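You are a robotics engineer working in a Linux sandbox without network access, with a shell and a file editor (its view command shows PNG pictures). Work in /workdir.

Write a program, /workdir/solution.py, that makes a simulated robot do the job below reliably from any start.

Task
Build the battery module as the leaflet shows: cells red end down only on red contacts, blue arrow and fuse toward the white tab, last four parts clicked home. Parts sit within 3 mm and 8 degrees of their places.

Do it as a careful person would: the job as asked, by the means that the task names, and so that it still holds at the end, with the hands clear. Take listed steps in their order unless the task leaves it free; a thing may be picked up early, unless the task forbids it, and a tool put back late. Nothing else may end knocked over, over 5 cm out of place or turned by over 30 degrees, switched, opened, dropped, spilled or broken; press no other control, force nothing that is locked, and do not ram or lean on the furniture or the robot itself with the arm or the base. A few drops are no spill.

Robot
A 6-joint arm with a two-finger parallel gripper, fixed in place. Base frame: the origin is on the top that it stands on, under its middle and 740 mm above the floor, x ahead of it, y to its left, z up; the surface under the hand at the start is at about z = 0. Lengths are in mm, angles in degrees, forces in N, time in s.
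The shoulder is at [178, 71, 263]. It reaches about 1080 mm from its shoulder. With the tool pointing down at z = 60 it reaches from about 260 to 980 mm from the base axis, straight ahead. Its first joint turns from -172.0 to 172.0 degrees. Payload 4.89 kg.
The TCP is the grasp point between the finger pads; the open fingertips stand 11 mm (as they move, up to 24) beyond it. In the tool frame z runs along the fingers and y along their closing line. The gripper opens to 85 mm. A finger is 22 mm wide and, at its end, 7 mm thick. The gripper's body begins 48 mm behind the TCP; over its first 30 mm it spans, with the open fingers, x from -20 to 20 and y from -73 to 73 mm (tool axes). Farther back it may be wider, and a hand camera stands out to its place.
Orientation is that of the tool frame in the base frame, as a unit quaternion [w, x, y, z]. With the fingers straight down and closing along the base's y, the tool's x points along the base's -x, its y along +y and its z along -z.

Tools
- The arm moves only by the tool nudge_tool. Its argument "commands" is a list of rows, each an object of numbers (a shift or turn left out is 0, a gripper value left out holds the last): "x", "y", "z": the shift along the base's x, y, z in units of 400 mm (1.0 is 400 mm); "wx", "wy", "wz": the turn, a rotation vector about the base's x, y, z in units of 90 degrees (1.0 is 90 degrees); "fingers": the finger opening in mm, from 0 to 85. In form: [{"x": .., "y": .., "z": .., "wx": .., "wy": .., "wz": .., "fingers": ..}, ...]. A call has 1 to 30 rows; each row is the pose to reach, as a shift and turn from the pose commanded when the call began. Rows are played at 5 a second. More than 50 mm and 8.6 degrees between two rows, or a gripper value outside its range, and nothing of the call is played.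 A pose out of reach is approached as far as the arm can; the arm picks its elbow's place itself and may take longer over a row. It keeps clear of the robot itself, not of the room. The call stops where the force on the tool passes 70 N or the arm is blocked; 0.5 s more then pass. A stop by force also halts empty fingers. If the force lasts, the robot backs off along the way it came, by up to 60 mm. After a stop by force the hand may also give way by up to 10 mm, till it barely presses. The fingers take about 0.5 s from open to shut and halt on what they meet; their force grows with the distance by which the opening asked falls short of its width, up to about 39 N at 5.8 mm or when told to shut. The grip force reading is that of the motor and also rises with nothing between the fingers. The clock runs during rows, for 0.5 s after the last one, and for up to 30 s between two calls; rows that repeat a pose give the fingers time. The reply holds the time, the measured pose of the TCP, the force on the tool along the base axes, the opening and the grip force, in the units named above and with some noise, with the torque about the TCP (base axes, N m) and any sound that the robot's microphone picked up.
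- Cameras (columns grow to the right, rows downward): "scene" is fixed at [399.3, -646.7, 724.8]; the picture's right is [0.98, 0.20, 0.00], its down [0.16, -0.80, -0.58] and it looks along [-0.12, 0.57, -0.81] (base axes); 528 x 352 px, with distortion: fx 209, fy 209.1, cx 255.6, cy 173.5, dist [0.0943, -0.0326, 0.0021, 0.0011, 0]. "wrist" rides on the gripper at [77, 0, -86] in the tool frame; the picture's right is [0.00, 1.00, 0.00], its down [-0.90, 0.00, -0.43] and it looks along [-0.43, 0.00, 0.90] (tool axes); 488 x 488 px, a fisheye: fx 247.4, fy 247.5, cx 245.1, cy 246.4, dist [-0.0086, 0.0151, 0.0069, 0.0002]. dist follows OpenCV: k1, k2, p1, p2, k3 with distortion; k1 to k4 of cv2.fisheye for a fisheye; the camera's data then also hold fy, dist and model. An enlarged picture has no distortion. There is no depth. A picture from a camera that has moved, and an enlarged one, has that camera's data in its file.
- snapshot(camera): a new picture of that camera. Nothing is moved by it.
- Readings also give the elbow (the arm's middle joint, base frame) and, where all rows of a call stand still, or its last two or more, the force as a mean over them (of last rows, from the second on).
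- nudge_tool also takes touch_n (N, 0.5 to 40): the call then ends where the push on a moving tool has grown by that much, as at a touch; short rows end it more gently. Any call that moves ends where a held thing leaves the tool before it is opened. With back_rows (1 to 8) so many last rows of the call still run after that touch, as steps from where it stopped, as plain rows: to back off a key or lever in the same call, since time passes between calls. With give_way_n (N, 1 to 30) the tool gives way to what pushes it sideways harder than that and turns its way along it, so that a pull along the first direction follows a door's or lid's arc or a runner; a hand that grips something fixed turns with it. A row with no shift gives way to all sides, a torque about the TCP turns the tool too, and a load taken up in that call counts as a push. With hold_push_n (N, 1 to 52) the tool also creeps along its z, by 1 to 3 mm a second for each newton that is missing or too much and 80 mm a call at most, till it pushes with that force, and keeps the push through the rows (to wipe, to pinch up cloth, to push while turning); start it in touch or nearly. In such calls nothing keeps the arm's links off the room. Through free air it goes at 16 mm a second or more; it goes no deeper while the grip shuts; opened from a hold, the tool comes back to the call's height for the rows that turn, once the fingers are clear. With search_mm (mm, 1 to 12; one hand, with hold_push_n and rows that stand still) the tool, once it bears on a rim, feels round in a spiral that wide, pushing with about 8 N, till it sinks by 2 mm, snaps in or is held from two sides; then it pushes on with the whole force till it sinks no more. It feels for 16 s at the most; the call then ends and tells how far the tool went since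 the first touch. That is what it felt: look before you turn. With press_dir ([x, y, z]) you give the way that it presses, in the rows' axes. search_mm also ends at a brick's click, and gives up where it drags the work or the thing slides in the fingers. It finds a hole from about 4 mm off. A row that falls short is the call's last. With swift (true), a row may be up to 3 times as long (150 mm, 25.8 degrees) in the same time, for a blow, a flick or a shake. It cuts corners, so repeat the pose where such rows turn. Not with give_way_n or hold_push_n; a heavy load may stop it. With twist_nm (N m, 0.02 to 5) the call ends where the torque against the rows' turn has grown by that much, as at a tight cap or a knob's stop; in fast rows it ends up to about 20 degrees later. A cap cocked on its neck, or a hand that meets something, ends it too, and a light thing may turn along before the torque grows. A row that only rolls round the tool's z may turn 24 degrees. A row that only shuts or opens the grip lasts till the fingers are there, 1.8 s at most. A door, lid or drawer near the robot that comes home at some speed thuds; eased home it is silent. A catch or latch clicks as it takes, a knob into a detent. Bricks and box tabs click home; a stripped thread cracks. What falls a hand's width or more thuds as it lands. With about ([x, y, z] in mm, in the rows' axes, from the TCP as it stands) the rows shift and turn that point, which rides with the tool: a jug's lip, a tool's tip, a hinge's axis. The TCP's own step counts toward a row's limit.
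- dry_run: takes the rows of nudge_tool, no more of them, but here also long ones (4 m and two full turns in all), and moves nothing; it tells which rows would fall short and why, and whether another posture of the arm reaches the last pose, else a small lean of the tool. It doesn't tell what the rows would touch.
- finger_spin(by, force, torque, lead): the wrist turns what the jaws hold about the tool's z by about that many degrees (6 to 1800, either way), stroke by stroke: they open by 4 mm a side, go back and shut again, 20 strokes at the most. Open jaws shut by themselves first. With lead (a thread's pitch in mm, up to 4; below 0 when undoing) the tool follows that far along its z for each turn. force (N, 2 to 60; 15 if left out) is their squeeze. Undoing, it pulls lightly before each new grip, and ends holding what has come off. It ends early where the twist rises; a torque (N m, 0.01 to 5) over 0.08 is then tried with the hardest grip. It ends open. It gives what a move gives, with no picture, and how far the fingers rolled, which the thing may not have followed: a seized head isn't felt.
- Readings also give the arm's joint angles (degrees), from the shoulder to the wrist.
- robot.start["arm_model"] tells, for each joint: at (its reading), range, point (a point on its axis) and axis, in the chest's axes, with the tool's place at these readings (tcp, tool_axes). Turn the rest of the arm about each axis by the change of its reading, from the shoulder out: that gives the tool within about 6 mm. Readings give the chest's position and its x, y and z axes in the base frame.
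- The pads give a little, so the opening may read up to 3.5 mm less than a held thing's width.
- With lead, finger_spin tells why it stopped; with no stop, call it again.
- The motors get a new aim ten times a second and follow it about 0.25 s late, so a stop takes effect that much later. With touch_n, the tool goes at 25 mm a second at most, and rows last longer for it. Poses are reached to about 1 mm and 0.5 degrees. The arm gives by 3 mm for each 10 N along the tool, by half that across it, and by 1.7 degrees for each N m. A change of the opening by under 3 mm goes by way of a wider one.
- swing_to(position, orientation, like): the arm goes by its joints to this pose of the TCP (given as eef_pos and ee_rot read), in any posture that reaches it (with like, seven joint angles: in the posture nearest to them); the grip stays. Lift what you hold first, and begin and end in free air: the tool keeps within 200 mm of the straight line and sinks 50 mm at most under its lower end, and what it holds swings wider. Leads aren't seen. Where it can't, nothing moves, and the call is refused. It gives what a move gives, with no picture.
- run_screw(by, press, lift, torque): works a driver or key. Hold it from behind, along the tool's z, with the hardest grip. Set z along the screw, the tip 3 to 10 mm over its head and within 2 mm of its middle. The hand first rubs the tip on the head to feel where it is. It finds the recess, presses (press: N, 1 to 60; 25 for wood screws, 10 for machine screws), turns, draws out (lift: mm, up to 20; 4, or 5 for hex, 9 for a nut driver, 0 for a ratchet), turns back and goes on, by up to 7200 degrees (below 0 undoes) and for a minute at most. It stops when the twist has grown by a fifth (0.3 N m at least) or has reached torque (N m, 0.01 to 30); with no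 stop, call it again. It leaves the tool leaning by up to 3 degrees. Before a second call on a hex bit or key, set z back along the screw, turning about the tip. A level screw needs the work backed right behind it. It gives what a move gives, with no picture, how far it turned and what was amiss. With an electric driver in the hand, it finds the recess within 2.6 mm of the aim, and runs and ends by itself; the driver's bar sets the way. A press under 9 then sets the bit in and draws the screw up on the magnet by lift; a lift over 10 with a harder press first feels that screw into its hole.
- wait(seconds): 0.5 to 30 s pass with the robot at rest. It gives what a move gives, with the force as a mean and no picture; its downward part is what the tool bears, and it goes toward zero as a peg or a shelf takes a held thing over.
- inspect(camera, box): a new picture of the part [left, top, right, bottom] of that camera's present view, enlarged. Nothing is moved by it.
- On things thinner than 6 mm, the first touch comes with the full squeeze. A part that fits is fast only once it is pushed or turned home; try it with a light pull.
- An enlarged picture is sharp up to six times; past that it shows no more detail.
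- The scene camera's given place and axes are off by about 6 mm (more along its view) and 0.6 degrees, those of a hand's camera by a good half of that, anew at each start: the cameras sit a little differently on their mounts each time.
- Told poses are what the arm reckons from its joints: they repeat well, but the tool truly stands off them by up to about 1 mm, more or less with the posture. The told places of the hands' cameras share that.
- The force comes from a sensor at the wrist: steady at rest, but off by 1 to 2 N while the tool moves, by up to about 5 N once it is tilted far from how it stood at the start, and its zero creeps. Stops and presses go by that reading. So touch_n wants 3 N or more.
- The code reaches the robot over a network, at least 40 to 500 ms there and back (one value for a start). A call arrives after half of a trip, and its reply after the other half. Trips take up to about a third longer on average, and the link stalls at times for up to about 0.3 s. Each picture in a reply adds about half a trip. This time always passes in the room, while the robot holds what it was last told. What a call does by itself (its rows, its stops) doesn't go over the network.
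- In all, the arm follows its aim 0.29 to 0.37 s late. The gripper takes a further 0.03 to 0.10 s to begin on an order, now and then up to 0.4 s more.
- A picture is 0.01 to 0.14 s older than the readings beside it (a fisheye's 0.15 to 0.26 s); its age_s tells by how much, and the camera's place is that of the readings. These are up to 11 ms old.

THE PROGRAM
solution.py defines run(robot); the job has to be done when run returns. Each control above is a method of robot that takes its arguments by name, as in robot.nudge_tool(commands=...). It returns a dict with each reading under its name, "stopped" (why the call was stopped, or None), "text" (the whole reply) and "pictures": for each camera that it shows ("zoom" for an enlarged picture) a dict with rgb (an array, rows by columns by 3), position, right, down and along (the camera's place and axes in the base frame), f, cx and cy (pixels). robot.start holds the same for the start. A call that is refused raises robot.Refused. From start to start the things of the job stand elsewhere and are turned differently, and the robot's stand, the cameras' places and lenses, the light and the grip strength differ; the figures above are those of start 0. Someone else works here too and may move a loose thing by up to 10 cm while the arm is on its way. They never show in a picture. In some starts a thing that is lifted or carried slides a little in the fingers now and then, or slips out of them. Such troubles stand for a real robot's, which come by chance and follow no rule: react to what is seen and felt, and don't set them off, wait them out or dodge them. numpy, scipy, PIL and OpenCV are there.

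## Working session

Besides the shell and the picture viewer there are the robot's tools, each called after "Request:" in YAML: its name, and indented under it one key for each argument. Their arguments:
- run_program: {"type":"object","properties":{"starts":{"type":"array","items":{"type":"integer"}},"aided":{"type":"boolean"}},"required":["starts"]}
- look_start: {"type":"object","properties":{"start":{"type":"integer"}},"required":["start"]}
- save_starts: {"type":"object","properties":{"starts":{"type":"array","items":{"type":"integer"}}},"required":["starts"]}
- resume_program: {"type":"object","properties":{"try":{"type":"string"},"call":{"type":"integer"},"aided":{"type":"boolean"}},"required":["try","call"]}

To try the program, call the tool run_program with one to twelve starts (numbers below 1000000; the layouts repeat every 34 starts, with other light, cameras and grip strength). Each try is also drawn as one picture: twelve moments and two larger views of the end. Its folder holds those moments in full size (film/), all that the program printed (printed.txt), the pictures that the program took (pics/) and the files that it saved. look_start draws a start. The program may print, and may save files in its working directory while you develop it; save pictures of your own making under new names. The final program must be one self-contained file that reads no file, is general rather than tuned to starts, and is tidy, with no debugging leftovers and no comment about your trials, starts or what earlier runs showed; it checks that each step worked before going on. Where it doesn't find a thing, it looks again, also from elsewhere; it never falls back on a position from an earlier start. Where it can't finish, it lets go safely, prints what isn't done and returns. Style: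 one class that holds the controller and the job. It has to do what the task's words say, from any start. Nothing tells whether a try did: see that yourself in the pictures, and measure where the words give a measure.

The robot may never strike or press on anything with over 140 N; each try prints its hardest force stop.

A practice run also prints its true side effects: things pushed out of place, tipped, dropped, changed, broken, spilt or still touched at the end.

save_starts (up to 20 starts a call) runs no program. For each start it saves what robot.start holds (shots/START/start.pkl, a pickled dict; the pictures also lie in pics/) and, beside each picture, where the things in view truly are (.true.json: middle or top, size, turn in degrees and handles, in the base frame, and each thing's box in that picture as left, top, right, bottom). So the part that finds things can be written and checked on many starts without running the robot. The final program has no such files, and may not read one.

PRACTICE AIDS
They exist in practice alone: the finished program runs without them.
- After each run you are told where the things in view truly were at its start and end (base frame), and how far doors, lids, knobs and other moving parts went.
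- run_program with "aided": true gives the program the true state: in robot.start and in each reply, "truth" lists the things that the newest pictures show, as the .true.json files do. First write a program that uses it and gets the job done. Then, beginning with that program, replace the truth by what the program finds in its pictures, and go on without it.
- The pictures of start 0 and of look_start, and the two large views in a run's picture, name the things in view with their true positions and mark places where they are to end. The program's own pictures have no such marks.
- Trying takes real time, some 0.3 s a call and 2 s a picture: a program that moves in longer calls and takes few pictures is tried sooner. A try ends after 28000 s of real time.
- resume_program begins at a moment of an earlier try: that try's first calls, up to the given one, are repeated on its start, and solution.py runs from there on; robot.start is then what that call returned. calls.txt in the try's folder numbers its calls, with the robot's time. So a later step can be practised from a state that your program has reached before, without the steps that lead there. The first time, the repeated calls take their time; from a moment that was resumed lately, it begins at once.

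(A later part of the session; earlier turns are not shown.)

```bash
cd /workdir && sed -n 880,1400p solution.py
```

```text
def leaning(pose):
    """A tool pose as the rotation vector that leans it from straight down, and its yaw before that."""
    lean = unit(np.cross([0.0, 0.0, -1.0], pose[:3, 2])) * (180.0 - tilt(pose))
    return lean, bearing(-(turn(*-lean) @ pose)[:3, 0])


def straight(start, goal, step=45.0, step_turn=8.0):
    """The poses after start on the direct way to the goal."""
    move, twist = spot(goal) - spot(start), rotation_vector(goal @ inverse(start))
    count = max(1, int(np.ceil(max(np.linalg.norm(move) / step, np.linalg.norm(twist) / step_turn))))
    poses = []
    for share in np.arange(1, count + 1) / count:
        poses.append(turn(*(twist * share)) @ start)
        poses[-1][:3, 3] = spot(start) + move * share
    return poses


def joined(corners, step=45.0):
    """The poses after the first corner on the direct ways from each to the next."""
    return [pose for start, goal in zip(corners, corners[1:]) for pose in straight(start, goal, step)]


def way_up(pose, height, slant):
    """The corners of a way from the pose up to that height: back along the fingers by up to slant, then straight up."""
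    corners = [pose]
    if height > pose[2, 3]:
        corners.append(pose @ shift(z=-min((pose[2, 3] - height) / min(pose[2, 2], -0.5), slant)))
        if height > corners[-1][2, 3] + 1:
            corners.append(shift(z=height - corners[-1][2, 3]) @ corners[-1])
        corners[-1] = within_reach(corners[-1])
    return corners


def swing_round(start, goal, bulge):
    """The poses after start on a way round the first joint that keeps the last joint within its range."""
    ends = []
    for pose, roll in zip((start, goal), posture(np.array([start, goal]))[1]):
        out, (lean, yaw) = spot(pose) - SHOULDER, leaning(pose)
        azimuth = bearing(out)
        plain_yaw = azimuth - 15.0 - roll
        ends.append(np.array([np.hypot(out[0], out[1]), azimuth, pose[2, 3], plain_yaw + wrap(yaw - plain_yaw), *lean]))
    change = ends[1] - ends[0]
    length = np.linalg.norm([abs(change[0]) + 3 * bulge, np.radians(change[1]) * (max(ends[0][0], ends[1][0]) + bulge),
                             change[2]])
    count = max(1, int(np.ceil(max(length / 45.0, np.linalg.norm(change[3:]) / 7.5))))
    poses = []
    for share in np.arange(1, count + 1) / count:
        radius, azimuth, z, yaw, *lean = ends[0] + change * share
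        place = SHOULDER[:2] + polar(radius + bulge * np.sin(np.pi * share), azimuth)
        poses.append(shift(*place, z) @ turn(*lean) @ hand(0, 0, 0, yaw))
    return poses


def rows_between(start, poses):
    """The rows of nudge_tool for these poses, with the turn carried on past half a circle."""
    rows, before = [], np.zeros(3)
    for pose in poses:
        twist = rotation_vector(pose @ inverse(start))
        before = min(twist, twist - 360.0 * unit(twist), key=lambda option: np.linalg.norm(option - before))
        values = np.append((spot(pose) - spot(start)) / 400.0, before / 90.0)
        rows.append(dict(zip(("x", "y", "z", "wx", "wy", "wz"), map(float, values))))
    return rows


# ---------------------------------------------------------------- the job

def step_of(kind, on, at, entry, slack, rest=UP, clear=0.0, click=0.0):
    """The part goes to at in the frame of the part named on.

    It is felt in from entry above that, and is past all that it can catch on at slack.  The hand lets go
    at clear above it at the latest.  click is the hardest push for a part that snaps in.
    """
    return Record(kind=kind, on=on, at=at, entry=entry, slack=slack, rest=rest, clear=clear, click=click)


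STEPS = [step_of("cell", "base", (*POCKETS[k], CONTACT_Z), 24, 2.5) for k in (1, 3, 5)] \
    + [step_of("cell", "base", (*POCKETS[k], CONTACT_Z), 70, 2.5, DOWN, clear=18) for k in (0, 2, 4)] \
    + [step_of("cell", "base", (*POCKETS[6], CONTACT_Z), 70, 2.5, clear=18),
       step_of("bus plate", "base", (0, 0, CONTACT_Z + 56.5), 13, 2.8),
       step_of("sleeve", "bus plate", (0, 0, 12), 47, 4),
       step_of("board", "bus plate", (0, 0, 38), 21, 4),
       step_of("cap", "board", (0, 0, 2.5), 18, 5, click=26),
       step_of("fuse", "board", (25, 0, 4.3), 16, 8, clear=5, click=14),
       step_of("case", "base", (0, 0, RIM_Z), 133, 4, click=26),
       step_of("lid", "case", (0, 0, 129.5), 14, 4, clear=14, click=26)]
PRESS_POINTS = {"cap": (0, 0, 18), "fuse": (0, 0, 33), "case": (0, 42, 136), "lid": (0, 0, 14)}
SIDE_STEPS = [polar(1.2, way) for way in (0, 180, 90, 270)] \
    + [polar(2.3, way) for way in (0, 180, 90, 270, 45, 225, 135, 315)]
FURNITURE = ("leaflet", "rack", "rest", "fuse block")
LOOKOUTS = [(50, 240), (50, 0), (50, -240), (190, 130), (190, -130), (-70, 130), (-70, -130), (50, 430), (50, -430)]
CHART_SIZE = (420, 630)
HOVER, LIFT, LID_REST, TRIES = 45.0, 18.0, 3.5, 12


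class ModuleBuilder:
    """The controller and the job.  A step that goes wrong raises RuntimeError and is tried anew."""

    def __init__(self, robot):
        self.robot = robot
        self.reading = robot.start
        self.aim = self.tool
        self.opening = OPEN
        self.lens = make_view(robot.start["pictures"]["wrist"])
        self.mount = inverse(self.tool) @ self.lens.pose
        self.mount_error = np.eye(4)
        self.steps = list(STEPS)
        self.base = None
        self.chart = None
        self.fixed = []
        self.things = []
        self.decoys = []
        self.built = []
        self.held = None
        self.left_at = None
        self.snaps = 0
        self.failures = 0
        self.chance = np.random.default_rng(0)

    # ------------------------------------------------------------ readings and plain moves

    @property
    def tool(self):
        w, x, y, z = self.reading["ee_rot"]
        pose = shift(*self.reading["eef_pos"])
        pose[:3, :3] = Rotation.from_quat([x, y, z, w]).as_matrix()
        return pose

    @property
    def force(self):
        return np.array(self.reading["wrist_force"])

    @property
    def gap(self):
        return self.reading["finger_gap"]

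    def ask(self, control, **arguments):
        """Calls one of the robot's controls, and keeps count of the parts heard to snap in and to pop out."""
        try:
            reply = getattr(self.robot, control)(**arguments)
        except self.robot.Refused as refusal:
            raise RuntimeError(f"the robot refused: {refusal}") from refusal
        for line in reply["text"].splitlines():
            if line.startswith("heard:"):
                self.snaps += line.count("snap") - line.count("pop")
        return reply

    def play(self, poses, **options):
        """Moves through poses that lie a row apart.  Returns whether the last one was reached."""
        for first in range(0, len(poses), 30):
            part = poses[first:first + 30]
            rows = [{**row, "fingers": float(self.opening)} for row in rows_between(self.aim, part)]
            self.reading = self.ask("nudge_tool", commands=rows, **options)
            cut = bool(self.reading["stopped"]) or "out of reach" in self.reading["text"]
            self.aim = self.tool if cut else part[-1]
            if self.held and self.gap < self.held.grip.at.width and not holds(self.held.grip, self.gap):
                kind, self.held = self.held.kind, None
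                raise RuntimeError(f"the {kind} has left the fingers")
            if cut:
                return False
        return True

    def arrive(self, poses, **options):
        """Plays a way through free air.  It ends with a short row, which the arm meets most exactly, and a rest."""
        goal, before = poses[-1], ([self.aim] + poses)[-2]
        back = spot(before) - spot(goal)
        last = shift(*(3.0 * unit(back) if np.linalg.norm(back) > 3.0 else (0, 0, 3.0))) @ goal
        if not self.play(poses[:-1] + [last, goal, goal], **options):
            raise RuntimeError(f"the arm did not get there ({self.reading['stopped'] or 'out of reach'})")
        if np.linalg.norm(self.force) < 6:
            self.aim = self.tool

    def move(self, goal, step=45.0):
        """Goes straight to a goal close by.  The way is not planned, so wide turns and swings are refused.

        A held part may slide and so reach further than is known: it is lowered with a stop at a touch.
        """
        if apart(goal, self.aim) > 70 or np.linalg.norm(rotation_vector(goal @ inverse(self.aim))) > 30:
            raise RuntimeError("the goal has changed too much for a direct move")
        lowering = self.held and goal[2, 3] < self.aim[2, 3] - 5
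        self.arrive(straight(self.aim, goal, step), **({"touch_n": 8.0} if lowering else {}))

    def feel(self, goal, push=5.0, step=4.0, slow=8.0):
        """Moves toward the goal, the last stretch slowly.  Returns whether it touched something on the way."""
        ahead = spot(goal) - spot(self.aim)
        near = shift(*(-unit(ahead) * slow)) @ goal
        fast = straight(self.aim, near, step) if np.linalg.norm(ahead) > slow + 2 else []
        return not self.play(fast + straight(([self.aim] + fast)[-1], goal, 1.6), touch_n=push)

    def creep(self, floor, limit, unloaded):
        """Goes down bit by bit, till the tool is at floor, a snap or pop is heard, or it pushes with limit.

        The arm strays sideways under load, which would lever snapped parts loose, so it yields to side forces.
        """
        snaps = self.snaps
        for _ in range(50):
            load = self.force - unloaded
            if self.tool[2, 3] <= floor or self.snaps != snaps or load[2] > limit:
                break
            self.play([shift(*(GIVE * load[:2] * (load[2] > 1.5)), -0.8) @ self.aim])

    def ease_off(self):
        self.play([self.tool] * 2)

    def set_fingers(self, opening):
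        self.opening = min(opening, OPEN)
        self.play([self.aim] * 3)

    def back_off(self, length=HOVER):
        self.move(self.aim @ shift(z=-length), 15)

    def withdraw(self):
        """Goes into free air, straight up or, with an empty hand, back along the fingers if there is more room."""
        self.aim = self.tool
        ways = [[shift(*(way * length)) @ self.aim for length in range(10, 260, 10)]
                for way in ([np.array([0, 0, 1.0])] + ([] if self.held else [-self.aim[:3, 2]]))]
        rooms = [np.minimum(self.free_room(way), 1.5) for way in ways]
        best = int(np.argmax([room[:10].sum() for room in rooms]))
        self.play(ways[best][:max(np.argmax(rooms[best]), 2) + 1], touch_n=12.0)

    # ------------------------------------------------------------ planning ways

    def obstacles(self, but=None, wary=False):
        """wary widens the tall loose things by as far as someone may have moved them."""
        found = [(thing.pose, thing.solids) for thing in self.fixed + self.things + self.built if thing is not but]
        for thing in self.things if wary else ():
            if thing.kind in ("cell", "case") and rest_of(thing.pose) != SIDE:
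                solid = thing.solids[-1]
                found.append((shift(*thing.pose[:2, 3]), [disc(solid.half[0] + 100, 0, solid.upper[0, 2] + RACK_Z)]))
        return found + [(np.eye(4), STAND)]

    def room(self, poses, opening, load=None, but=None, wary=False):
        """For each tool pose, the least clearance as a share of what it should be: 1 is enough."""
        poses = np.array(poses)
        reached, _, links, radii = posture(poses)
        balls = hand_balls(opening)
        off_table = balls[:, 4] > 3
        if load is not None:
            balls, off_table = np.vstack([balls, load]), np.append(off_table, np.ones(len(load), bool))
        centres = np.concatenate([np.einsum("nij,bj->nbi", poses[:, :3, :3], balls[:, :3]) + poses[:, None, :3, 3],
                                  links], axis=1)
        gaps = np.where(np.append(off_table, np.ones(len(radii), bool)), centres[..., 2], np.inf)
        for pose, solids in self.obstacles(but, wary):
            reach = 130 + max(np.linalg.norm(np.abs(solid.middle) + solid.half) for solid in solids)
            near = np.sum((centres - pose[:3, 3]) ** 2, axis=-1) < reach ** 2
            gaps[near] = np.minimum(gaps[near], distance(solids, carry(inverse(pose), centres[near])))
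        share = (gaps - np.append(balls[:, 3], radii)) / np.append(balls[:, 4], np.full(len(radii), 20.0))
        return np.where(reached, np.minimum(share.min(axis=1), 3.0), -9.0)

    def free_room(self, poses, wary=False):
        """The room for the hand as it is now, with what it holds."""
        if self.held is None:
            return self.room(poses, self.opening, wary=wary)
        rims = np.vstack([rim[::3 if solid.round else 1]
                          for solid in self.held.solids for rim in (solid.lower, solid.upper)])
        load = np.column_stack([carry(self.held.in_hand, rims), np.tile([3.0, 10.0], (len(rims), 1))])
        return self.room(poses, self.held.grip.at.width, load, wary=wary)

    def with_room(self, poses, least=1.0):
        return [pose for pose, room in zip(poses, self.free_room(poses)) if room >= least]

    def in_reach(self, poses):
        picks = np.unique(np.linspace(0, len(poses) - 1, 30).round().astype(int))
        reply = self.ask("dry_run", commands=rows_between(self.aim, [poses[k] for k in picks]))
        return "fall short" not in reply["text"]

    def way_to(self, goal, wary):
        """The lowest clear way: out and up, round the first joint, and down and in."""
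        start = self.aim
        needed = np.clip(self.free_room([start, goal]).min() - 0.15, -9.0, 1.0 if wary else 0.7)
        lowest, far, checks = min(start[2, 3], goal[2, 3]), apart(start, goal) > 120, 0
        options = itertools.product(range(0, 400, 25), (0, 80, 160), (400, 30))
        for rise, bulge, slant in sorted(options, key=lambda option: option[0] + option[1]):
            up, down = (way_up(pose, lowest + rise, slant) for pose in (start, goal))
            crossing = swing_round(up[-1], down[-1], bulge)
            if self.free_room(crossing, far and wary).min() < (1.0 if rise or far else needed):
                continue
            way = joined(up) + crossing + joined(down[::-1])
            if self.free_room(joined([start] + way, 16.0)).min() >= needed:
                if self.in_reach(way):
                    return way
                checks += 1
                if checks == 8:
                    break
        return None

    def travel(self, *goals):
        """Goes to the first of the goals that a clear way leads to, and returns its number."""
        for wary, (number, goal) in itertools.product((True, False), enumerate(goals[:6])):
            way = self.way_to(goal, wary)
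            if way is not None:
                self.arrive(way)
                return number
        raise RuntimeError("there is no clear way")

    def effort(self, goals):
        """How far the last joint has to turn for each goal, with a charge for the ends of its range."""
        rolls = posture(np.array([self.aim, *goals]))[1]
        return np.abs(rolls[1:] - rolls[0]) + 4 * np.maximum(np.abs(rolls[1:]) - 140, 0)

    def scatter(self, size, count):
        """Random numbers that grow with the failures at this step, so that no try repeats the one before."""
        return self.chance.uniform(-size, size, count) * min(self.failures, 4)

    # ------------------------------------------------------------ looking

    def take_picture(self, picture):
        view = make_view(picture, self.mount_error)
        view.screens = [(self.tool, finger_solids(self.gap))]
        return view

    def snapshot(self):
        view = self.take_picture(self.ask("snapshot", camera="wrist")["pictures"]["wrist"])
        if self.held:
            view.screens.append((self.tool @ self.held.in_hand, self.held.solids))
        return view

    def close_up(self, shape, pose, margin=8.0):
        """An enlarged picture of the place where this shape should be."""
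        points = carry(pose, np.vstack([rim for solid in shape.solids for rim in (solid.lower, solid.upper)]))
        self.lens.pose = self.tool @ self.mount @ self.mount_error
        pixels = project(self.lens, points)
        nearest = np.linalg.norm(points - spot(self.lens.pose), axis=1).min()
        half = max(np.ptp(pixels, axis=0).max() / 2 + margin * self.lens.focal[0] / nearest, 30.0)
        size = np.array(self.lens.rgb.shape[1::-1])
        middle = np.clip((pixels.min(axis=0) + pixels.max(axis=0)) / 2, 40, size - 40)
        box = [*np.maximum(middle - half, 0), *np.minimum(middle + half, size)]
        reply = self.ask("inspect", camera="wrist", box=[int(round(edge)) for edge in box])
        return self.take_picture(reply["pictures"]["zoom"])

    def overview(self, place, facing):
        """A wide picture from high above the place, or from as near to that as the arm gets."""
        middle = SHOULDER[:2] + polar(600, 0.8 * bearing(place - SHOULDER[:2]))
        goals = [hand(*(place + share * (middle - place) + polar(self.mount[0, 3], yaw)), 340, yaw)
                 for share in (0.0, 0.2, 0.4, 0.6) for yaw in facing + np.array([180, 0, 150, 210])]
        if not self.held:
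            self.opening = OPEN
        self.travel(*self.with_room(goals))
        return self.snapshot()

    def look_from_above(self, thing, anew=False):
        """Brings the hand over the thing, where nothing hides it from the camera; anew, to see it from another side."""
        shape, eye = SHAPES[thing.kind], spot(self.aim @ self.mount)
        middle = carry(thing.pose, [0, 0, shape.height / 2])
        top = max(carry(thing.pose, rim)[:, 2].max() for solid in shape.solids for rim in (solid.lower, solid.upper))
        goals = [hand(*middle[:2], top, yaw, lean) @ shift(z=-110) for lean in (0, 15, -15, 30, -30, 45, -45)
                 for yaw in range(0, 360, 30)]
        self.opening = OPEN
        cost = self.effort(goals) + 15 * np.array([180 - tilt(goal) for goal in goals]) + self.scatter(60, len(goals))
        if anew:
            cost += [20 * max(110 - np.linalg.norm(spot(goal @ self.mount) - eye), 0) for goal in goals]
        ranked = [k for k in np.argsort(cost) if self.free_room([goals[k]])[0] >= 1][:24]
        ranked.sort(key=lambda k: cost[k] + 1500 * self.covered(thing, goals[k]))
        self.travel(*(goals[k] for k in ranked))

    def covered(self, thing, tool):
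        """The share of the thing that others hide from the camera, with the tool at this pose."""
        rims = np.vstack([thing.solids[0].lower[::3], thing.solids[0].upper[::3]])
        return np.mean(hidden(carry(thing.pose, rims), spot(tool @ self.mount), self.screens_near(thing)))

    def screens_near(self, thing):
        others = [other for other in self.things + self.built if other is not thing and other.kind not in FURNITURE]
        near = [(other.pose, other.solids) for other in others if apart(other.pose, thing.pose) < 160]
        return near + [(np.eye(4), STAND[:1])]

    def find_base(self):
        """The base's rough pose, from where the hand is or from an arc of places round the robot."""
        self.move(shift(z=340 - self.aim[2, 3]) @ self.aim)
        for azimuth in (None, *(bearing(spot(self.aim)) + change for change in (0, 35, -35, 70, 105, -70))):
            try:
                view = self.snapshot() if azimuth is None else self.overview(polar(560, azimuth), azimuth + 90)
            except RuntimeError:
                continue
            for _, pose in matches(make_chart([view], shift(*view.pose[:2, 3]), (450, 450)), BASE_PATTERN, 1, 0.6):
                return pose
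        raise RuntimeError("the base is not to be seen")

    def set_up(self):
        """Finds the base and the things round it, and measures on the base how the camera sits on the hand."""
        self.mount_error, self.fixed = np.eye(4), []
        self.base = self.find_base()
        views = [self.overview(carry(self.base, [*place, 0])[:2], bearing(self.base[:3, 0])) for place in LOOKOUTS[:3]]
        for _, pose in matches(make_chart(views, self.base, (120, 120)), BASE_PATTERN, 1, 0.5):
            self.base = pose
        self.take_stock(views)
        x, y = self.base[:2, 3]
        straight_on = bearing(spot(self.base) - SHOULDER) - 15
        rolls = np.array([135, 45, -45, -135]) * np.sign(posture(self.aim[None])[1][0] + 0.01)
        close = []
        for roll, z in zip(rolls, (200, 110, 200, 110)):
            goals = [hand(x, y, z + more, straight_on - roll + change)
                     for more in (0, 40, 80) for change in (0, 20, -20)]
            self.travel(*self.with_room(goals, 1.5))
            close.append(self.close_up(SHAPES["base"], self.base))
        self.base, self.mount_error, support = calibrate(close, self.base)
        if support < 0.6:
            raise RuntimeError("the base's contacts are not to be made out")
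        for view in views:
            view.pose = view.pose @ self.mount_error
        self.fixed = []
        self.take_stock(views)
        self.survey(views)

    def take_stock(self, views):
        """Finds the parts that are not built in yet, and what else stands on the table.

        Where close looks keep belying a find, the next best place for that part is taken up as well.
        """
        astray = [thing for thing in self.things if thing.floor]
        known = self.fixed + astray + ([self.held] if self.held else [])
        wanted = Counter([step.kind for step in self.steps] + list(FURNITURE)) - Counter(thing.kind for thing in known)
        wanted += Counter(thing.kind for thing in self.decoys[1::2])
        leaflets = [thing for thing in self.fixed if thing.kind == "leaflet"]
        self.chart = make_chart(views, self.base, CHART_SIZE)
        hide(self.chart, np.eye(4), STAND)
        hide(self.chart, self.base, SHAPES["fixture"].solids[1:])
        for thing in leaflets + astray + self.built:
            hide(self.chart, thing.pose, thing.solids)
        found = find_things(self.chart, wanted, 0.6 if self.failures < 3 else 0.45)
        self.fixed = [thing_at("fixture", self.base)] + leaflets + [thing for thing in found if thing.kind == "leaflet"]
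        self.things = astray + [thing for thing in found if thing.kind != "leaflet"]

    def survey(self, views=()):
        """Looks the table over, from more places as long as a tall thing or the next part is missing."""
        views, needed = list(views), {"cell", "case", *(step.kind for step in self.steps[:1])}
        for count in range(3, len(LOOKOUTS) + 1, 2):
            if len(views) < count:
                places = [carry(self.base, [*place, 0])[:2] + self.scatter(15, 2)
                          for place in LOOKOUTS[len(views):count]]
                for place in sorted(places, key=lambda place: np.linalg.norm(place - self.aim[:2, 3])):
                    views.append(self.overview(place, bearing(self.base[:3, 0])))
                self.take_stock(views)
            found = self.things + ([self.held] if self.held else [])
            missing = Counter(step.kind for step in self.steps) - Counter(thing.kind for thing in found)
            if count > min(self.failures, 8) and len(self.fixed) > 1 and not needed & set(missing):
                return
        chart = make_chart(views, self.base, CHART_SIZE)
        for thing in self.fixed + self.things:
            if thing.kind in ("leaflet", "board", "cell"):
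                hide(chart, thing.pose, thing.solids)
        known = self.fixed + self.things + self.built
        strays = [find_stray(chart, kind, known) for kind in missing if kind in STRAY_COLOURS]
        self.things += [stray for stray in strays if stray] + find_things(self.chart, missing, patterns=FALLEN)

    def check_table(self, but=None):
        """Makes sure that the loose things near the hand still lie where they did."""
        view = self.snapshot()
        for thing in self.things:
            if thing is not but and thing.kind not in FURNITURE and thing.pattern:
                colour, z, flat, _ = thing.pattern.patches[0]
                points = carry(upright(footing(thing.kind, thing.pose)), [[x, y, z] for x, y in flat[::7]])
                eye, pixels = spot(view.pose), project(view, points)
                screens = self.screens_near(thing) + view.screens
                seen = (unit(eye - points)[:, 2] > 0.6) & (np.linalg.norm(pixels - view.centre, axis=1) < view.focal[0])
                seen &= within(view, pixels) & ~hidden(points, eye, screens)
                if seen.mean() > 0.9 and sample(colour_classes(view)[colour], pixels[seen]).max() < 0.3:
                    raise RuntimeError(f"the {thing.kind} has been moved")

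    def locate(self, thing, views, span):
        """Fits a loose thing's shape to close pictures; it may lie askew on something."""
        shape, rest, screens = SHAPES[thing.kind], rest_of(thing.pose), self.screens_near(thing)
        lying = resting(thing.kind, rest)
        place = footing(thing.kind, thing.pose)
        if span:
            yaws = range(0, 360 if rest == SIDE else max(shape.period, 1), 10)
            guesses = [standing(*place[:2, 3], thing.floor, yaw) @ lying for yaw in yaws]
            place = scan(views, shape, guesses, span, 2.5, screens) @ inverse(lying)
        level = upright(place)
        level[2, 3] = thing.floor
        fits = [fit(views, shape, level @ lying, [4, 4, 0, 0, 0, 8], level, screens=screens)]
        if thing.kind == "cell" and rest != SIDE and not thing.floor:
            eye = spot(views[-1].pose)
            raised = shift(*(RACK_Z * (eye - spot(level)) / (eye[2] - 50))) @ level
            raised[2, 3] = RACK_Z
            fits.append(fit(views, shape, raised @ lying, [4, 4, 0, 0, 0, 0], level, screens=screens))
        if max(support for _, support in fits) < 0.5:
            start = scan(views, shape, [level @ turn(z=yaw) @ lying for yaw in range(-10, 11, 5)], 9, 1.0, screens)
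            fits.append(fit(views, shape, start, [4, 4, 0, 0, 0, 8], None, FINE, screens))
        pose, support = max(fits, key=lambda result: result[1])
        if support < 0.8 and (thing.kind, rest) != ("case", UP):
            starts = [place] + [level @ shift(z=4) @ turn(*polar(9, way)) for way in range(0, 360, 90)]
            for start in starts[:5 if thing.kind in ("board", "fuse") or rest == SIDE else 1]:
                askew = fit(views, shape, start @ lying, [5, 5, 6, 9, 9, 8], start,
                            (4, 3, 2, 2, 1.2, 0.8, 0.8), screens)
                if askew[1] > support + 0.06:
                    pose, support = askew[0], askew[1] - 0.05
        return pose, support

    def examine(self, thing):
        """Goes over a loose thing and measures it; from two sides if it lies in some odd way.  Returns the pictures."""
        shape = SHAPES[thing.kind]
        span = 40.0 if (thing.kind, rest_of(thing.pose)) == ("case", SIDE) else 15.0
        self.look_from_above(thing)
        self.check_table(but=thing)
        views = [self.close_up(shape, thing.pose, span + 1)]
        pose, support = self.locate(thing, views, span)
        unsure = self.failures and support < (0.45 if thing.kind in REVERSIBLE else 0.7)
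        if thing.kind in LYING and (thing.floor or unsure):
            views = [self.close_up(shape, thing.pose, 40)]
            self.look_from_above(thing, anew=True)
            views.append(self.close_up(shape, thing.pose, 40))
            pose, support = self.locate(thing, views, span)
            middle = carry(thing.pose, [0, 0, shape.height / 2])
            free, merit = fit_freely(views, shape, middle, self.screens_near(thing))
            if merit > support + 0.05:
                pose, support = free, merit
                thing.floor = footing(thing.kind, pose)[2, 3]
        self.confirm(thing, views, pose, support)
        if (thing.kind, rest_of(thing.pose)) == ("case", SIDE):
            self.read_label(thing)
        return views

    def read_label(self, case):
        """Looks at a lying case from both sides, and takes the end nearer to its label for the bottom."""
        shape, prints, screens = SHAPES["case"], np.zeros(2), self.screens_near(case)
        middle, lengthwise = carry(case.pose, [0, 0, shape.height / 2]), bearing(case.pose[:3, 2])
        for side in (90, -90):
            goals = [hand(*middle, lengthwise + side + change, lean) @ shift(z=-170)
                     for lean in (40, 25, 10, -5) for change in (0, 30, -30)]
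            goals = [goal for goal in self.with_room(goals) if self.covered(case, goal) < 0.4]
            if goals:
```

```bash
cd /workdir && sed -n 1400,1870p solution.py
```

```text
            if goals:
                self.travel(*goals)
                view = self.close_up(shape, case.pose)
                prints += [lettering(view, case.pose, z, screens) for z in (LABEL_Z, shape.height - LABEL_Z)]
        if prints[1] > prints[0]:
            case.pose = case.pose @ resting("case", DOWN)

    def confirm(self, thing, views, pose, support):
        """Takes over a measured pose, if the thing's edges and colours bear it out.

        Glare can spoil the colours in a picture, so with well met edges those of any one picture will do.
        """
        least = 0.6 if thing.kind in STRAY_COLOURS else 0.35
        colours = [painted(view, SHAPES[thing.kind], pose, self.screens_near(thing)) for view in views]
        if support < least or (max(colours) if support > 0.74 else colours[-1]) < 0.4:
            thing.floor = 0.0
            self.decoys.append(thing)
            raise RuntimeError(f"the {thing.kind} is not where it was seen")
        thing.pose = righted(thing.kind, pose)

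    def look_in_hand(self):
        """Measures how the held part sits between the fingers, where it may have slid or swung."""
        held, shape = self.held, SHAPES[self.held.kind]
        guess, pivot = self.tool @ held.in_hand, self.tool @ held.grip.pivot
        view = self.close_up(shape, guess, 14)
        view.screens += self.screens_near(thing_at(held.kind, guess))
        pose, support = fit_in_hand(view, shape, guess, pivot)
        if support < 0.33:
            held.in_hand, held.doubt = shift(z=15) @ held.as_taken, 25.0
            raise RuntimeError(f"the {held.kind} is not to be made out in the hand")
        held.in_hand = inverse(self.tool) @ along_pads(pose @ inverse(guess), pivot) @ guess

    # ------------------------------------------------------------ taking and setting down

    def rank_grips(self, thing, goals):
        """The grips that there is room for, best first; those that suit one of the goals come before all others."""
        grips = grips_of(thing.kind, thing.pose)
        if not grips:
            raise RuntimeError(f"the {thing.kind} lies so that it cannot be gripped")
        rooms = np.zeros(len(grips))
        for opening in {grip.opening for grip in grips}:
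            picks = [k for k, grip in enumerate(grips) if grip.opening == opening]
            ways = [(pose, pose @ shift(z=-20), pose @ shift(z=-HOVER), shift(z=LIFT) @ pose)
                    for pose in (grips[k].pose for k in picks)]
            rooms[picks] = self.room(np.concatenate(ways), opening, but=thing).reshape(-1, 4).min(axis=1)
        efforts, ranked = self.effort([grip.pose for grip in grips]), []
        for grip, room, effort, luck in zip(grips, rooms, efforts, self.scatter(0.4, len(grips))):
            if room > 0:
                in_hand = inverse(grip.pose) @ thing.pose
                grip.suits = room > 0.4 and bool(self.seats_for(thing.kind, in_hand, grip, goals))
                grip.cost = (0 if grip.suits else 5 + abs(grip.lean) / 20) + 6 * max(1 - room, 0) - 0.4 * min(room, 2) \
                    + effort / 200 - (grip.opening - grip.at.width) / 12 + grip.at.charge + luck
                if thing.kind == "fuse" and grip.suits:
                    grip.cost += abs(grip.lean - 33) / 30
                ranked.append(grip)
        return sorted(ranked, key=lambda grip: grip.cost)

    def seats_for(self, kind, in_hand, grip, goals):
        """Those of the goals that a part can be brought to as it is held, best first."""
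        steep = 63 if kind == "fuse" else 14
        goals = [goal for goal in goals if 180 - tilt(goal @ inverse(in_hand)) < steep]
        hemmed_in = kind == "cell" and (grip.lean or (len(self.built) >= 3 and grip.at.point[2] < 55))
        if not goals or not grip.at.builds or hemmed_in:
            return []
        tools = [shift(z=self.steps[0].clear) @ goal @ inverse(in_hand) for goal in goals]
        rooms = self.room(tools, grip.at.width + 6)
        costs = self.effort(tools) - 60 * np.minimum(rooms, 2)
        return [goals[k] for k in np.argsort(costs) if rooms[k] >= 0.8]

    def squeeze(self, thing, grip):
        """Shuts the fingers and makes sure that they have the part."""
        self.set_fingers(0.0)
        if not holds(grip, self.gap):
            self.set_fingers(0.0)
        if not holds(grip, self.gap):
            self.set_fingers(grip.opening)
            raise RuntimeError(f"the fingers missed the {thing.kind}")
        in_hand = along_pads(inverse(self.tool) @ grip.pose, grip.pivot) @ inverse(grip.pose) @ thing.pose
        self.things = [other for other in self.things if other is not thing]
        self.held = Record(kind=thing.kind, solids=thing.solids, grip=grip, in_hand=in_hand, as_taken=in_hand,
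                           doubt=0.0 if grip.at.builds else 10.0)

    def take(self, thing, goals):
        """Looks closely at a part and picks it up.  Returns whether the grip suits the goals."""
        views = self.examine(thing)
        grips = self.rank_grips(thing, goals)[:8]
        grip = grips[self.travel(*(grip.pose @ shift(z=-HOVER) for grip in grips))]
        on_part = inverse(footing(thing.kind, thing.pose)) @ grip.pose
        if self.covered(thing, self.tool) < 0.4:
            views.append(self.close_up(SHAPES[thing.kind], thing.pose))
            self.confirm(thing, views, *self.locate(thing, views, span=0))
        grip.pose = footing(thing.kind, thing.pose) @ on_part
        self.opening = grip.opening
        self.move(grip.pose @ shift(z=-HOVER + 8))
        if self.feel(grip.pose, slow=5) and np.linalg.norm(spot(self.tool) - spot(grip.pose)) > 2.5:
            raise RuntimeError(f"the fingers met something on the way to the {thing.kind}")
        self.squeeze(thing, grip)
        self.move(shift(z=LIFT) @ self.aim, 8)
        return grip.suits

    def let_go(self, spare=8.0):
        """Opens the fingers a little.  Returns the part, at the pose where it was left."""
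        held, self.held = self.held, None
        thing = thing_at(held.kind, self.tool @ held.in_hand)
        self.set_fingers(max(self.gap, held.grip.at.width) + spare)
        return thing

    def set_down(self, pose):
        """Lowers the held part to this pose on the table and opens the fingers round it."""
        doubt = self.held.doubt
        if not doubt:
            self.look_in_hand()
        tool = pose @ inverse(self.held.in_hand)
        self.move(shift(z=7 + doubt) @ tool, 15)
        touched = self.feel(shift(z=-4 - doubt) @ tool, 3.5, slow=11 + 2 * doubt)
        if not touched or self.tool[2, 3] > tool[2, 3] + 4 + doubt:
            raise RuntimeError(f"the {self.held.kind} did not come down on the table")
        thing = self.let_go()
        thing.pose = righted(thing.kind, pose)
        self.things.append(thing)
        return thing

    def regrip(self, thing, before, grip):
        """Turns the open fingers about a part that rests between them, and takes it again."""
        pivots = straight(self.aim @ before.pivot, grip.pose @ grip.pivot, 6.0, 6.0)
        poses = [shift(z=2.5) @ pivot @ inverse(grip.pivot) for pivot in pivots]
        if not self.play(poses + [grip.pose] * 2):
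            raise RuntimeError(f"the fingers met something at the {thing.kind}")
        self.squeeze(thing, grip)

    def plan_turns(self, place, rest):
        """The stations at which the held part is set down at place and gripped anew, till it rests as wanted.

        Each has the part's pose, the tool's pose that sets it down, and the next grip.
        """
        held, kind = self.held, self.held.kind
        carried = hand(0, 0, 0, 0, held.grip.lean) @ held.in_hand
        raised = hand(0, 0, 0, 0, held.grip.lean - 90 * np.sign(held.grip.lean)) @ held.in_hand
        if kind == "case" and rest_of(raised) == UP:
            carried = raised
        pose = place @ turn(z=bearing(footing(kind, carried)[:3, 0])) @ resting(kind, rest_of(carried))
        stations = [Record(pose=pose, tool=pose @ inverse(held.in_hand), grip=None)]
        while rest not in (None, rest_of(righted(kind, pose))) and abs(held.in_hand[1, 2]) < 0.5:
            lying = rest_of(pose) == SIDE
            forward = not lying or ((pose[:3, 2] @ place[:3, 0] > 0) == (rest == DOWN))
            height, middle = LYING[kind]
            end = max(middle - 18, 0)
            point = (-end if forward else end, 0, height) if lying else (0, 0, middle + end)
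            lean = (38 if lying else 50) if forward else -42
            grip = grip_of(place, pinch(point, 2 * height, 4, 1.5, ()), 0, lean, 8)
            stations[-1].grip = grip
            turned = turn(*(place[:3, 1] * (90 if forward else -90))) @ pose
            turned[:3, 3] += spot(place) - spot(footing(kind, turned))
            stations.append(Record(pose=turned, tool=turned @ inverse(pose) @ grip.pose, grip=None))
            pose = turned
        return stations

    def open_places(self):
        """Places on the table with room round them for the held part, best first, each with its cost."""
        table = chart_map(self.chart, "table", 0)[..., 0] > 0.6
        clear = cv2.distanceTransform(np.pad(table, 1).astype(np.uint8), cv2.DIST_L2, 3)[1:-1, 1:-1] * GRID
        points, clear = self.chart.points[::10, ::10].reshape(-1, 3), clear[::10, ::10].ravel()
        for thing in self.things:
            clear = np.minimum(clear, distance(thing.solids, carry(inverse(thing.pose), points)))
        radius, from_base, from_hand = (np.linalg.norm(points[:, :2] - place[:2], axis=1)
                                        for place in (SHOULDER, spot(self.base), spot(self.aim)))
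        cost = from_base + 0.3 * from_hand + 4 * np.maximum(100 - clear, 0) \
            + 3 * np.maximum(np.abs(radius - 590) - 150, 0) + self.scatter(30, len(points))
        return [(cost[k], points[k, :2]) for k in np.argsort(cost) if clear[k] > self.held.solids[0].half[0] + 30]

    def plans_for(self, rest, goals):
        """Plans to set the held part down, best first: those after which a grip suits the goals."""
        options, suited, others = [], [], []
        for cost, place in self.open_places()[:60]:
            for yaw in range(0, 360, 45):
                stations = self.plan_turns(standing(*place, 0, yaw), rest)
                tools = [station.tool for station in stations] + [station.grip.pose for station in stations[:-1]]
                lifted = [shift(z=12) @ tool for tool in tools] + [tools[len(stations) - 1] @ shift(z=-HOVER)]
                room = self.room(lifted, self.held.grip.opening).min()
                if room >= 1.2:
                    options.append((cost + self.effort(tools).max() - 80 * min(room, 2), stations))
            if len(options) > 40:
                break
        for _, stations in sorted(options, key=lambda option: option[0]):
            left = thing_at(self.held.kind, righted(self.held.kind, stations[-1].pose))
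            wanted = goals and len(suited) < 3 and len(others) < 20
            suits = wanted and any(grip.suits for grip in self.rank_grips(left, goals)[:1])
            (suited if suits else others).append(stations)
        return suited + others

    def rearrange(self, rest=None, goals=()):
        """Sets the held part down on an open stretch of the table, and turns it over there till it rests as wanted."""
        plans = self.plans_for(rest, goals)
        if not plans:
            self.held.in_hand, self.held.doubt = self.held.as_taken, max(self.held.doubt, 15.0)
            plans = self.plans_for(None, ())
        stations = plans[self.travel(*(shift(z=HOVER) @ stations[0].tool for stations in plans))]
        self.check_table()
        for station, following in zip(stations, stations[1:] + [None]):
            before = self.held.grip
            thing = self.set_down(station.pose)
            if following:
                self.regrip(thing, before, station.grip)
                raised = [shift(z=25) @ tool @ station.grip.pivot for tool in (self.aim, following.tool)]
                raised[0][2, 3] = raised[1][2, 3] = max(raised[0][2, 3], raised[1][2, 3])
                self.arrive(straight(self.aim, raised[0] @ inverse(station.grip.pivot), 12)
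                            + [pivot @ inverse(station.grip.pivot) for pivot in straight(*raised)])
        self.set_fingers(self.opening + 8)
        self.back_off()
        return thing

    def fetch(self, step, goals):
        """Takes a part for the step, so that it can be brought to one of the goals."""
        def trouble(thing):
            turns = ({DOWN: 0, SIDE: 1, UP: 2} if step.rest == DOWN else {UP: 0, SIDE: 3, DOWN: 4})[rest_of(thing.pose)]
            belied = sum(apart(thing.pose, decoy.pose) < 25 for decoy in self.decoys)
            way = apart(thing.pose, self.base) + self.scatter(150, 1)[0]
            return 1000 * turns + 1500 * belied + way - 9000 * bool(thing.floor)

        if not any(thing.kind == step.kind for thing in self.things):
            raise RuntimeError(f"no {step.kind} is to be seen")
        thing = min((thing for thing in self.things if thing.kind == step.kind), key=trouble)
        for _ in range(4):
            if self.take(thing, goals):
                return
            thing = self.rearrange(step.rest if step.kind in ("cell", "sleeve", "cap") else None, goals)
        raise RuntimeError(f"the {step.kind} could not be gripped as it is needed")

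    # ------------------------------------------------------------ building

    def goals_for(self, step):
        """The poses that the step's part may end in: all turns of it that look the same."""
        under = self.base if step.on == "base" else next(thing.pose for thing in self.built if thing.kind == step.on)
        return [under @ standing(*step.at, yaw) @ resting(step.kind, step.rest)
                for yaw in range(0, 360, SHAPES[step.kind].period or 15)]

    def way_in(self, step, tool, start):
        """The tool's poses from start above the part's place to where the hand has done its part.

        The case passes between the loose stack's middle and the base's, and draws the stack along further down.
        """
        if step.kind == "case":
            lean = spot(next(thing.pose for thing in self.built if thing.kind == "board")) - spot(self.base)
            heights = [start] + [height for height in (48, 20) if height < start - 3] + [step.slack]
            return [shift(*(lean[:2] * np.interp(height, [20, 48], [0, 0.65])), height) @ tool for height in heights]
        stop = step.slack if step.click else -3.0
        if step.kind == "cell" and step.clear:
            tips = carry(tool, [[side * 11, 0, tip_length(self.gap)] for side in (1, -1)])[:, 2].min()
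            stop = CONTACT_Z + SHAPES["cell"].height + 1.5 - tips
        return [shift(z=start) @ tool, shift(z=stop) @ tool]

    def enter(self, step, tool, way, unloaded):
        """Feels the held part along its way in.  Returns whether it got past all that it can catch on."""
        if step.kind == "fuse":
            self.creep(way[-1][2, 3], 4.0, unloaded)
        elif step.kind == "case":
            for pose in way:
                if self.feel(pose, 3.5, 2.4):
                    break
        else:
            self.feel(way[-1], 6.0, slow=step.slack + 4)
        return self.tool[2, 3] < (way[-1][2, 3] + 1.3 if step.click else max(way[-1][2, 3], tool[2, 3]) + step.slack)

    def insert(self, step, goals):
        """Brings the held part over its place and feels it in.  Where it catches: looks again, then tries to the sides.

        The lid is only set on, to be pressed later: a lid that snaps while it is gripped can lever the case off.
        """
        held, snaps = self.held, self.snaps
        seats = self.seats_for(step.kind, held.in_hand, held.grip, goals)
        self.left_at = goals[0]
        self.left_at = seats[self.travel(*(shift(z=step.entry + 12) @ seat @ inverse(held.in_hand) for seat in seats))]
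        start, lowest, asides = step.entry, np.inf, [None]
        while asides:
            aside = asides.pop(0)
            if aside is None:
                self.look_in_hand()
            sideways = self.base @ shift(*(() if aside is None else aside)) @ inverse(self.base)
            tool = sideways @ self.left_at @ inverse(held.in_hand)
            entry, *way = self.way_in(step, tool, start)
            self.move(entry, 15)
            unloaded = self.force
            entered = self.enter(step, tool, way, unloaded)
            if entered and step.click and self.snaps == snaps:
                self.creep(tool[2, 3] - 6, LID_REST if step.kind == "lid" else step.click, unloaded)
            if entered or self.snaps > snaps:
                self.ease_off()
                if step.on == "board" and self.snaps > snaps:
                    self.centre_stack(step)
                return
            if self.snaps < snaps:
                raise RuntimeError("a part has popped out")
            caught = self.tool[2, 3] - tool[2, 3]
            if caught < lowest - 8:
                lowest, asides = caught, [None] + SIDE_STEPS
            start = caught + 8
            self.play(straight(self.aim, shift(z=tool[2, 3] + start + 3 - self.aim[2, 3]) @ self.aim, 8))
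        raise RuntimeError(f"the {step.kind} does not go in")

    def centre_stack(self, step):
        """Draws the loose stack back to the base's middle, by the held part that has just snapped onto it."""
        astray = spot(self.tool @ self.held.in_hand)[:2] - carry(self.base, step.at)[:2]
        if np.linalg.norm(astray) > 0.7:
            self.play(straight(self.aim, shift(*-astray) @ self.aim, 0.5) + [shift(*-astray) @ self.aim], touch_n=4.0)
            self.ease_off()
            moved = shift(*(spot(self.tool @ self.held.in_hand) - spot(self.left_at))[:2])
            self.left_at = moved @ self.left_at
            for thing in self.built[len(POCKETS):]:
                thing.pose = moved @ thing.pose

    def measure_built(self, step, goal, under):
        """Looks at the step's part in the module, from a second side if need be.

        Returns the pictures, the part's pose (None if it is not made out) and whether it sits in its place.
        A part that snaps in may still stand proud there, as it is pressed home later.
        """
        shape, views, thing = SHAPES[step.kind], [], thing_at(step.kind, goal)
        top, screens = carry(goal, [0, 0, shape.height * (step.rest == UP)]), self.screens_near(thing)
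        self.opening = OPEN
        self.built.append(thing)
        try:
            for yaws in ((0, 30, -30), (120, -120, 90, -90)):
                self.travel(*(hand(*top[:2], top[2] + 90, leaning(self.aim)[1] + yaw) for yaw in yaws))
                views.append(self.close_up(SHAPES[under.kind], under.pose) if under else self.close_up(shape, goal))
                pose, support = fit_near(views, shape, goal, screens)
                off, askew = spot(pose) - spot(goal), np.linalg.norm(rotation_vector(pose @ inverse(goal)))
                colourless = step.click and painted(views[-1], shape, pose, screens) < 0.2
                seen = support > (0.8 if colourless else 0.56)
                down = -3.5 < off[2] < (step.slack if step.click else 3.5)
                if seen and down and np.linalg.norm(off[:2]) < (4.5 if under else 3.5) and askew < 7:
                    return views, pose, True
            return views, pose if seen else None, False
        finally:
            self.built.pop()

    def inspect_built(self, step, goal):
        """Makes sure that the step's part sits in its place, and measures it and the part that it has moved along.

        A round part is kept with its x toward the tab, so that the lid's rib comes to lie across as on the leaflet.
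        """
        under = next((other for other in self.built if other.kind == step.on and step.on != "case"), None)
        views, pose, seated = self.measure_built(step, goal, under)
        self.left_at = None
        if not seated:
            if pose is not None:
                self.things.append(thing_at(step.kind, pose, floor=footing(step.kind, pose)[2, 3]))
            raise RuntimeError(f"the {step.kind} does not sit in its place")
        square = upright(pose) if step.kind in ("bus plate", "board") else self.goals_for(step)[0]
        self.built.append(thing_at(step.kind, shift(*(spot(pose) - spot(square))) @ square))
        if under:
            shape = SHAPES[under.kind]
            screens = [(other.pose, other.solids) for other in self.built if other.pose[2, 3] > under.pose[2, 3]]
            start = scan(views, shape, [under.pose], 3.75, 0.75, screens)
            pose, support = fit(views, shape, start, [1.5, 1.5, 0.3, 0, 0, 2], None, FINE, screens)
            if support > 0.55:
                under.pose = pose

    def secure(self):
        """Presses with the fingertips on the parts that should have snapped in, as long as a snap is lacking.

        The case, once it is on, comes first; the lid, once it is on, hides all but the case's wall.
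        """
        due = [(step, thing) for step, thing in zip(STEPS, self.built) if step.click]
        for step, thing in due[3:] or due[2:] + due[:2]:
            if self.snaps < len(due):
                point, self.opening = spot(thing.pose) + self.base[:3, :3] @ PRESS_POINTS[thing.kind], 0.0
                top = max(other.pose[2, 3] + SHAPES[other.kind].height for _, other in due) + 10
                goals = [hand(*point[:2], top + tip_length(0), bearing(self.base[:3, 0]) + yaw) for yaw in (0, 180)]
                self.travel(*(goals[k] for k in np.argsort(self.effort(goals))))
                self.move(shift(z=point[2] + 5 - top) @ self.aim, 8)
                self.creep(self.aim[2, 3] - 15, step.click + self.failures, self.force)
                self.ease_off()
                self.back_off(top + 20 - point[2])
        if due[3:] and self.snaps < len(due):
            self.clasp_case(spot(self.built[-1].pose))
        if self.snaps < len(due):
            raise RuntimeError("a part has not clicked home")

    def clasp_case(self, lid):
        """Pushes the case home by its wall, below the lid at that place; a push on the lid does not snap it in.

        The case is wider than the open fingers, so they clasp it off its middle.
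        """
        self.opening, snaps = OPEN, self.snaps
        yaws = leaning(self.aim)[1] + 40.0 * self.failures + np.array([0, 90, -90, 180])
        self.travel(*(hand(*(lid[:2] - polar(27, yaw)), lid[2] + HOVER, yaw) for yaw in yaws))
        if not self.feel(shift(z=-HOVER - 8) @ self.aim, 4.0):
            unloaded = self.force
            self.set_fingers(74)
            if self.snaps == snaps:
                self.creep(self.tool[2, 3] - 3, 8.0, unloaded)
                self.ease_off()
            self.set_fingers(OPEN)
        self.back_off(lid[2] + HOVER - self.aim[2, 3])

    def build(self):
        """Does the next step, or as much of it as is left after a mishap."""
        step = self.steps[0]
        if self.left_at is None:
            self.secure()
            goals = self.goals_for(step)
            self.fetch(step, goals)
            self.insert(step, goals)
            self.let_go(6.0)
            self.back_off(30)
        self.inspect_built(step, self.left_at)
        self.steps.pop(0)
        self.decoys = []

    def attempt(self, action):
        """Returns whether the action worked."""
        try:
            action()
        except RuntimeError as trouble:
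            print(f"Trouble: {trouble}.")
            return False
        return True

    def recover(self):
        """Goes into free air, frees the hand, and looks the table over anew."""
        if self.left_at is not None and (self.held or apart(self.tool, self.base) > 120):
            self.left_at = None
        self.withdraw()
        if self.held and not self.attempt(self.rearrange):
            self.withdraw()
        if self.chart and self.steps:
            self.survey()
        if self.held:
            self.rearrange()

    def persist(self, action):
        """Tries an action till it works, with a recovery after each failure."""
        for failures in range(TRIES):
            self.failures = failures
            if (not failures or self.attempt(self.recover)) and self.attempt(action):
                return
        raise RuntimeError("too many tries have failed")

    def park(self):
        """Sets down what is still in the hand, and lifts the open hand clear."""
        self.attempt(self.withdraw)
        if self.held:
            self.attempt(self.rearrange)
        self.attempt(self.lower_and_release)
        self.attempt(self.withdraw)

    def lower_and_release(self):
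        """Lowers a part that is still held till it touches what is under it, and lets go."""
        if self.held:
            self.feel(shift(z=-self.aim[2, 3]) @ self.aim)
            self.let_go()

    def run(self):
        try:
            self.persist(self.set_up)
            while self.steps:
                self.persist(self.build)
            self.persist(self.secure)
            print("The module is built.")
        except RuntimeError as trouble:
            undone = [step.kind for step in self.steps] or ["the last click"]
            print(f"Given up, as {trouble}.  Not done: {', '.join(undone)}.")
        self.park()


def run(robot):
    ModuleBuilder(robot).run()
```

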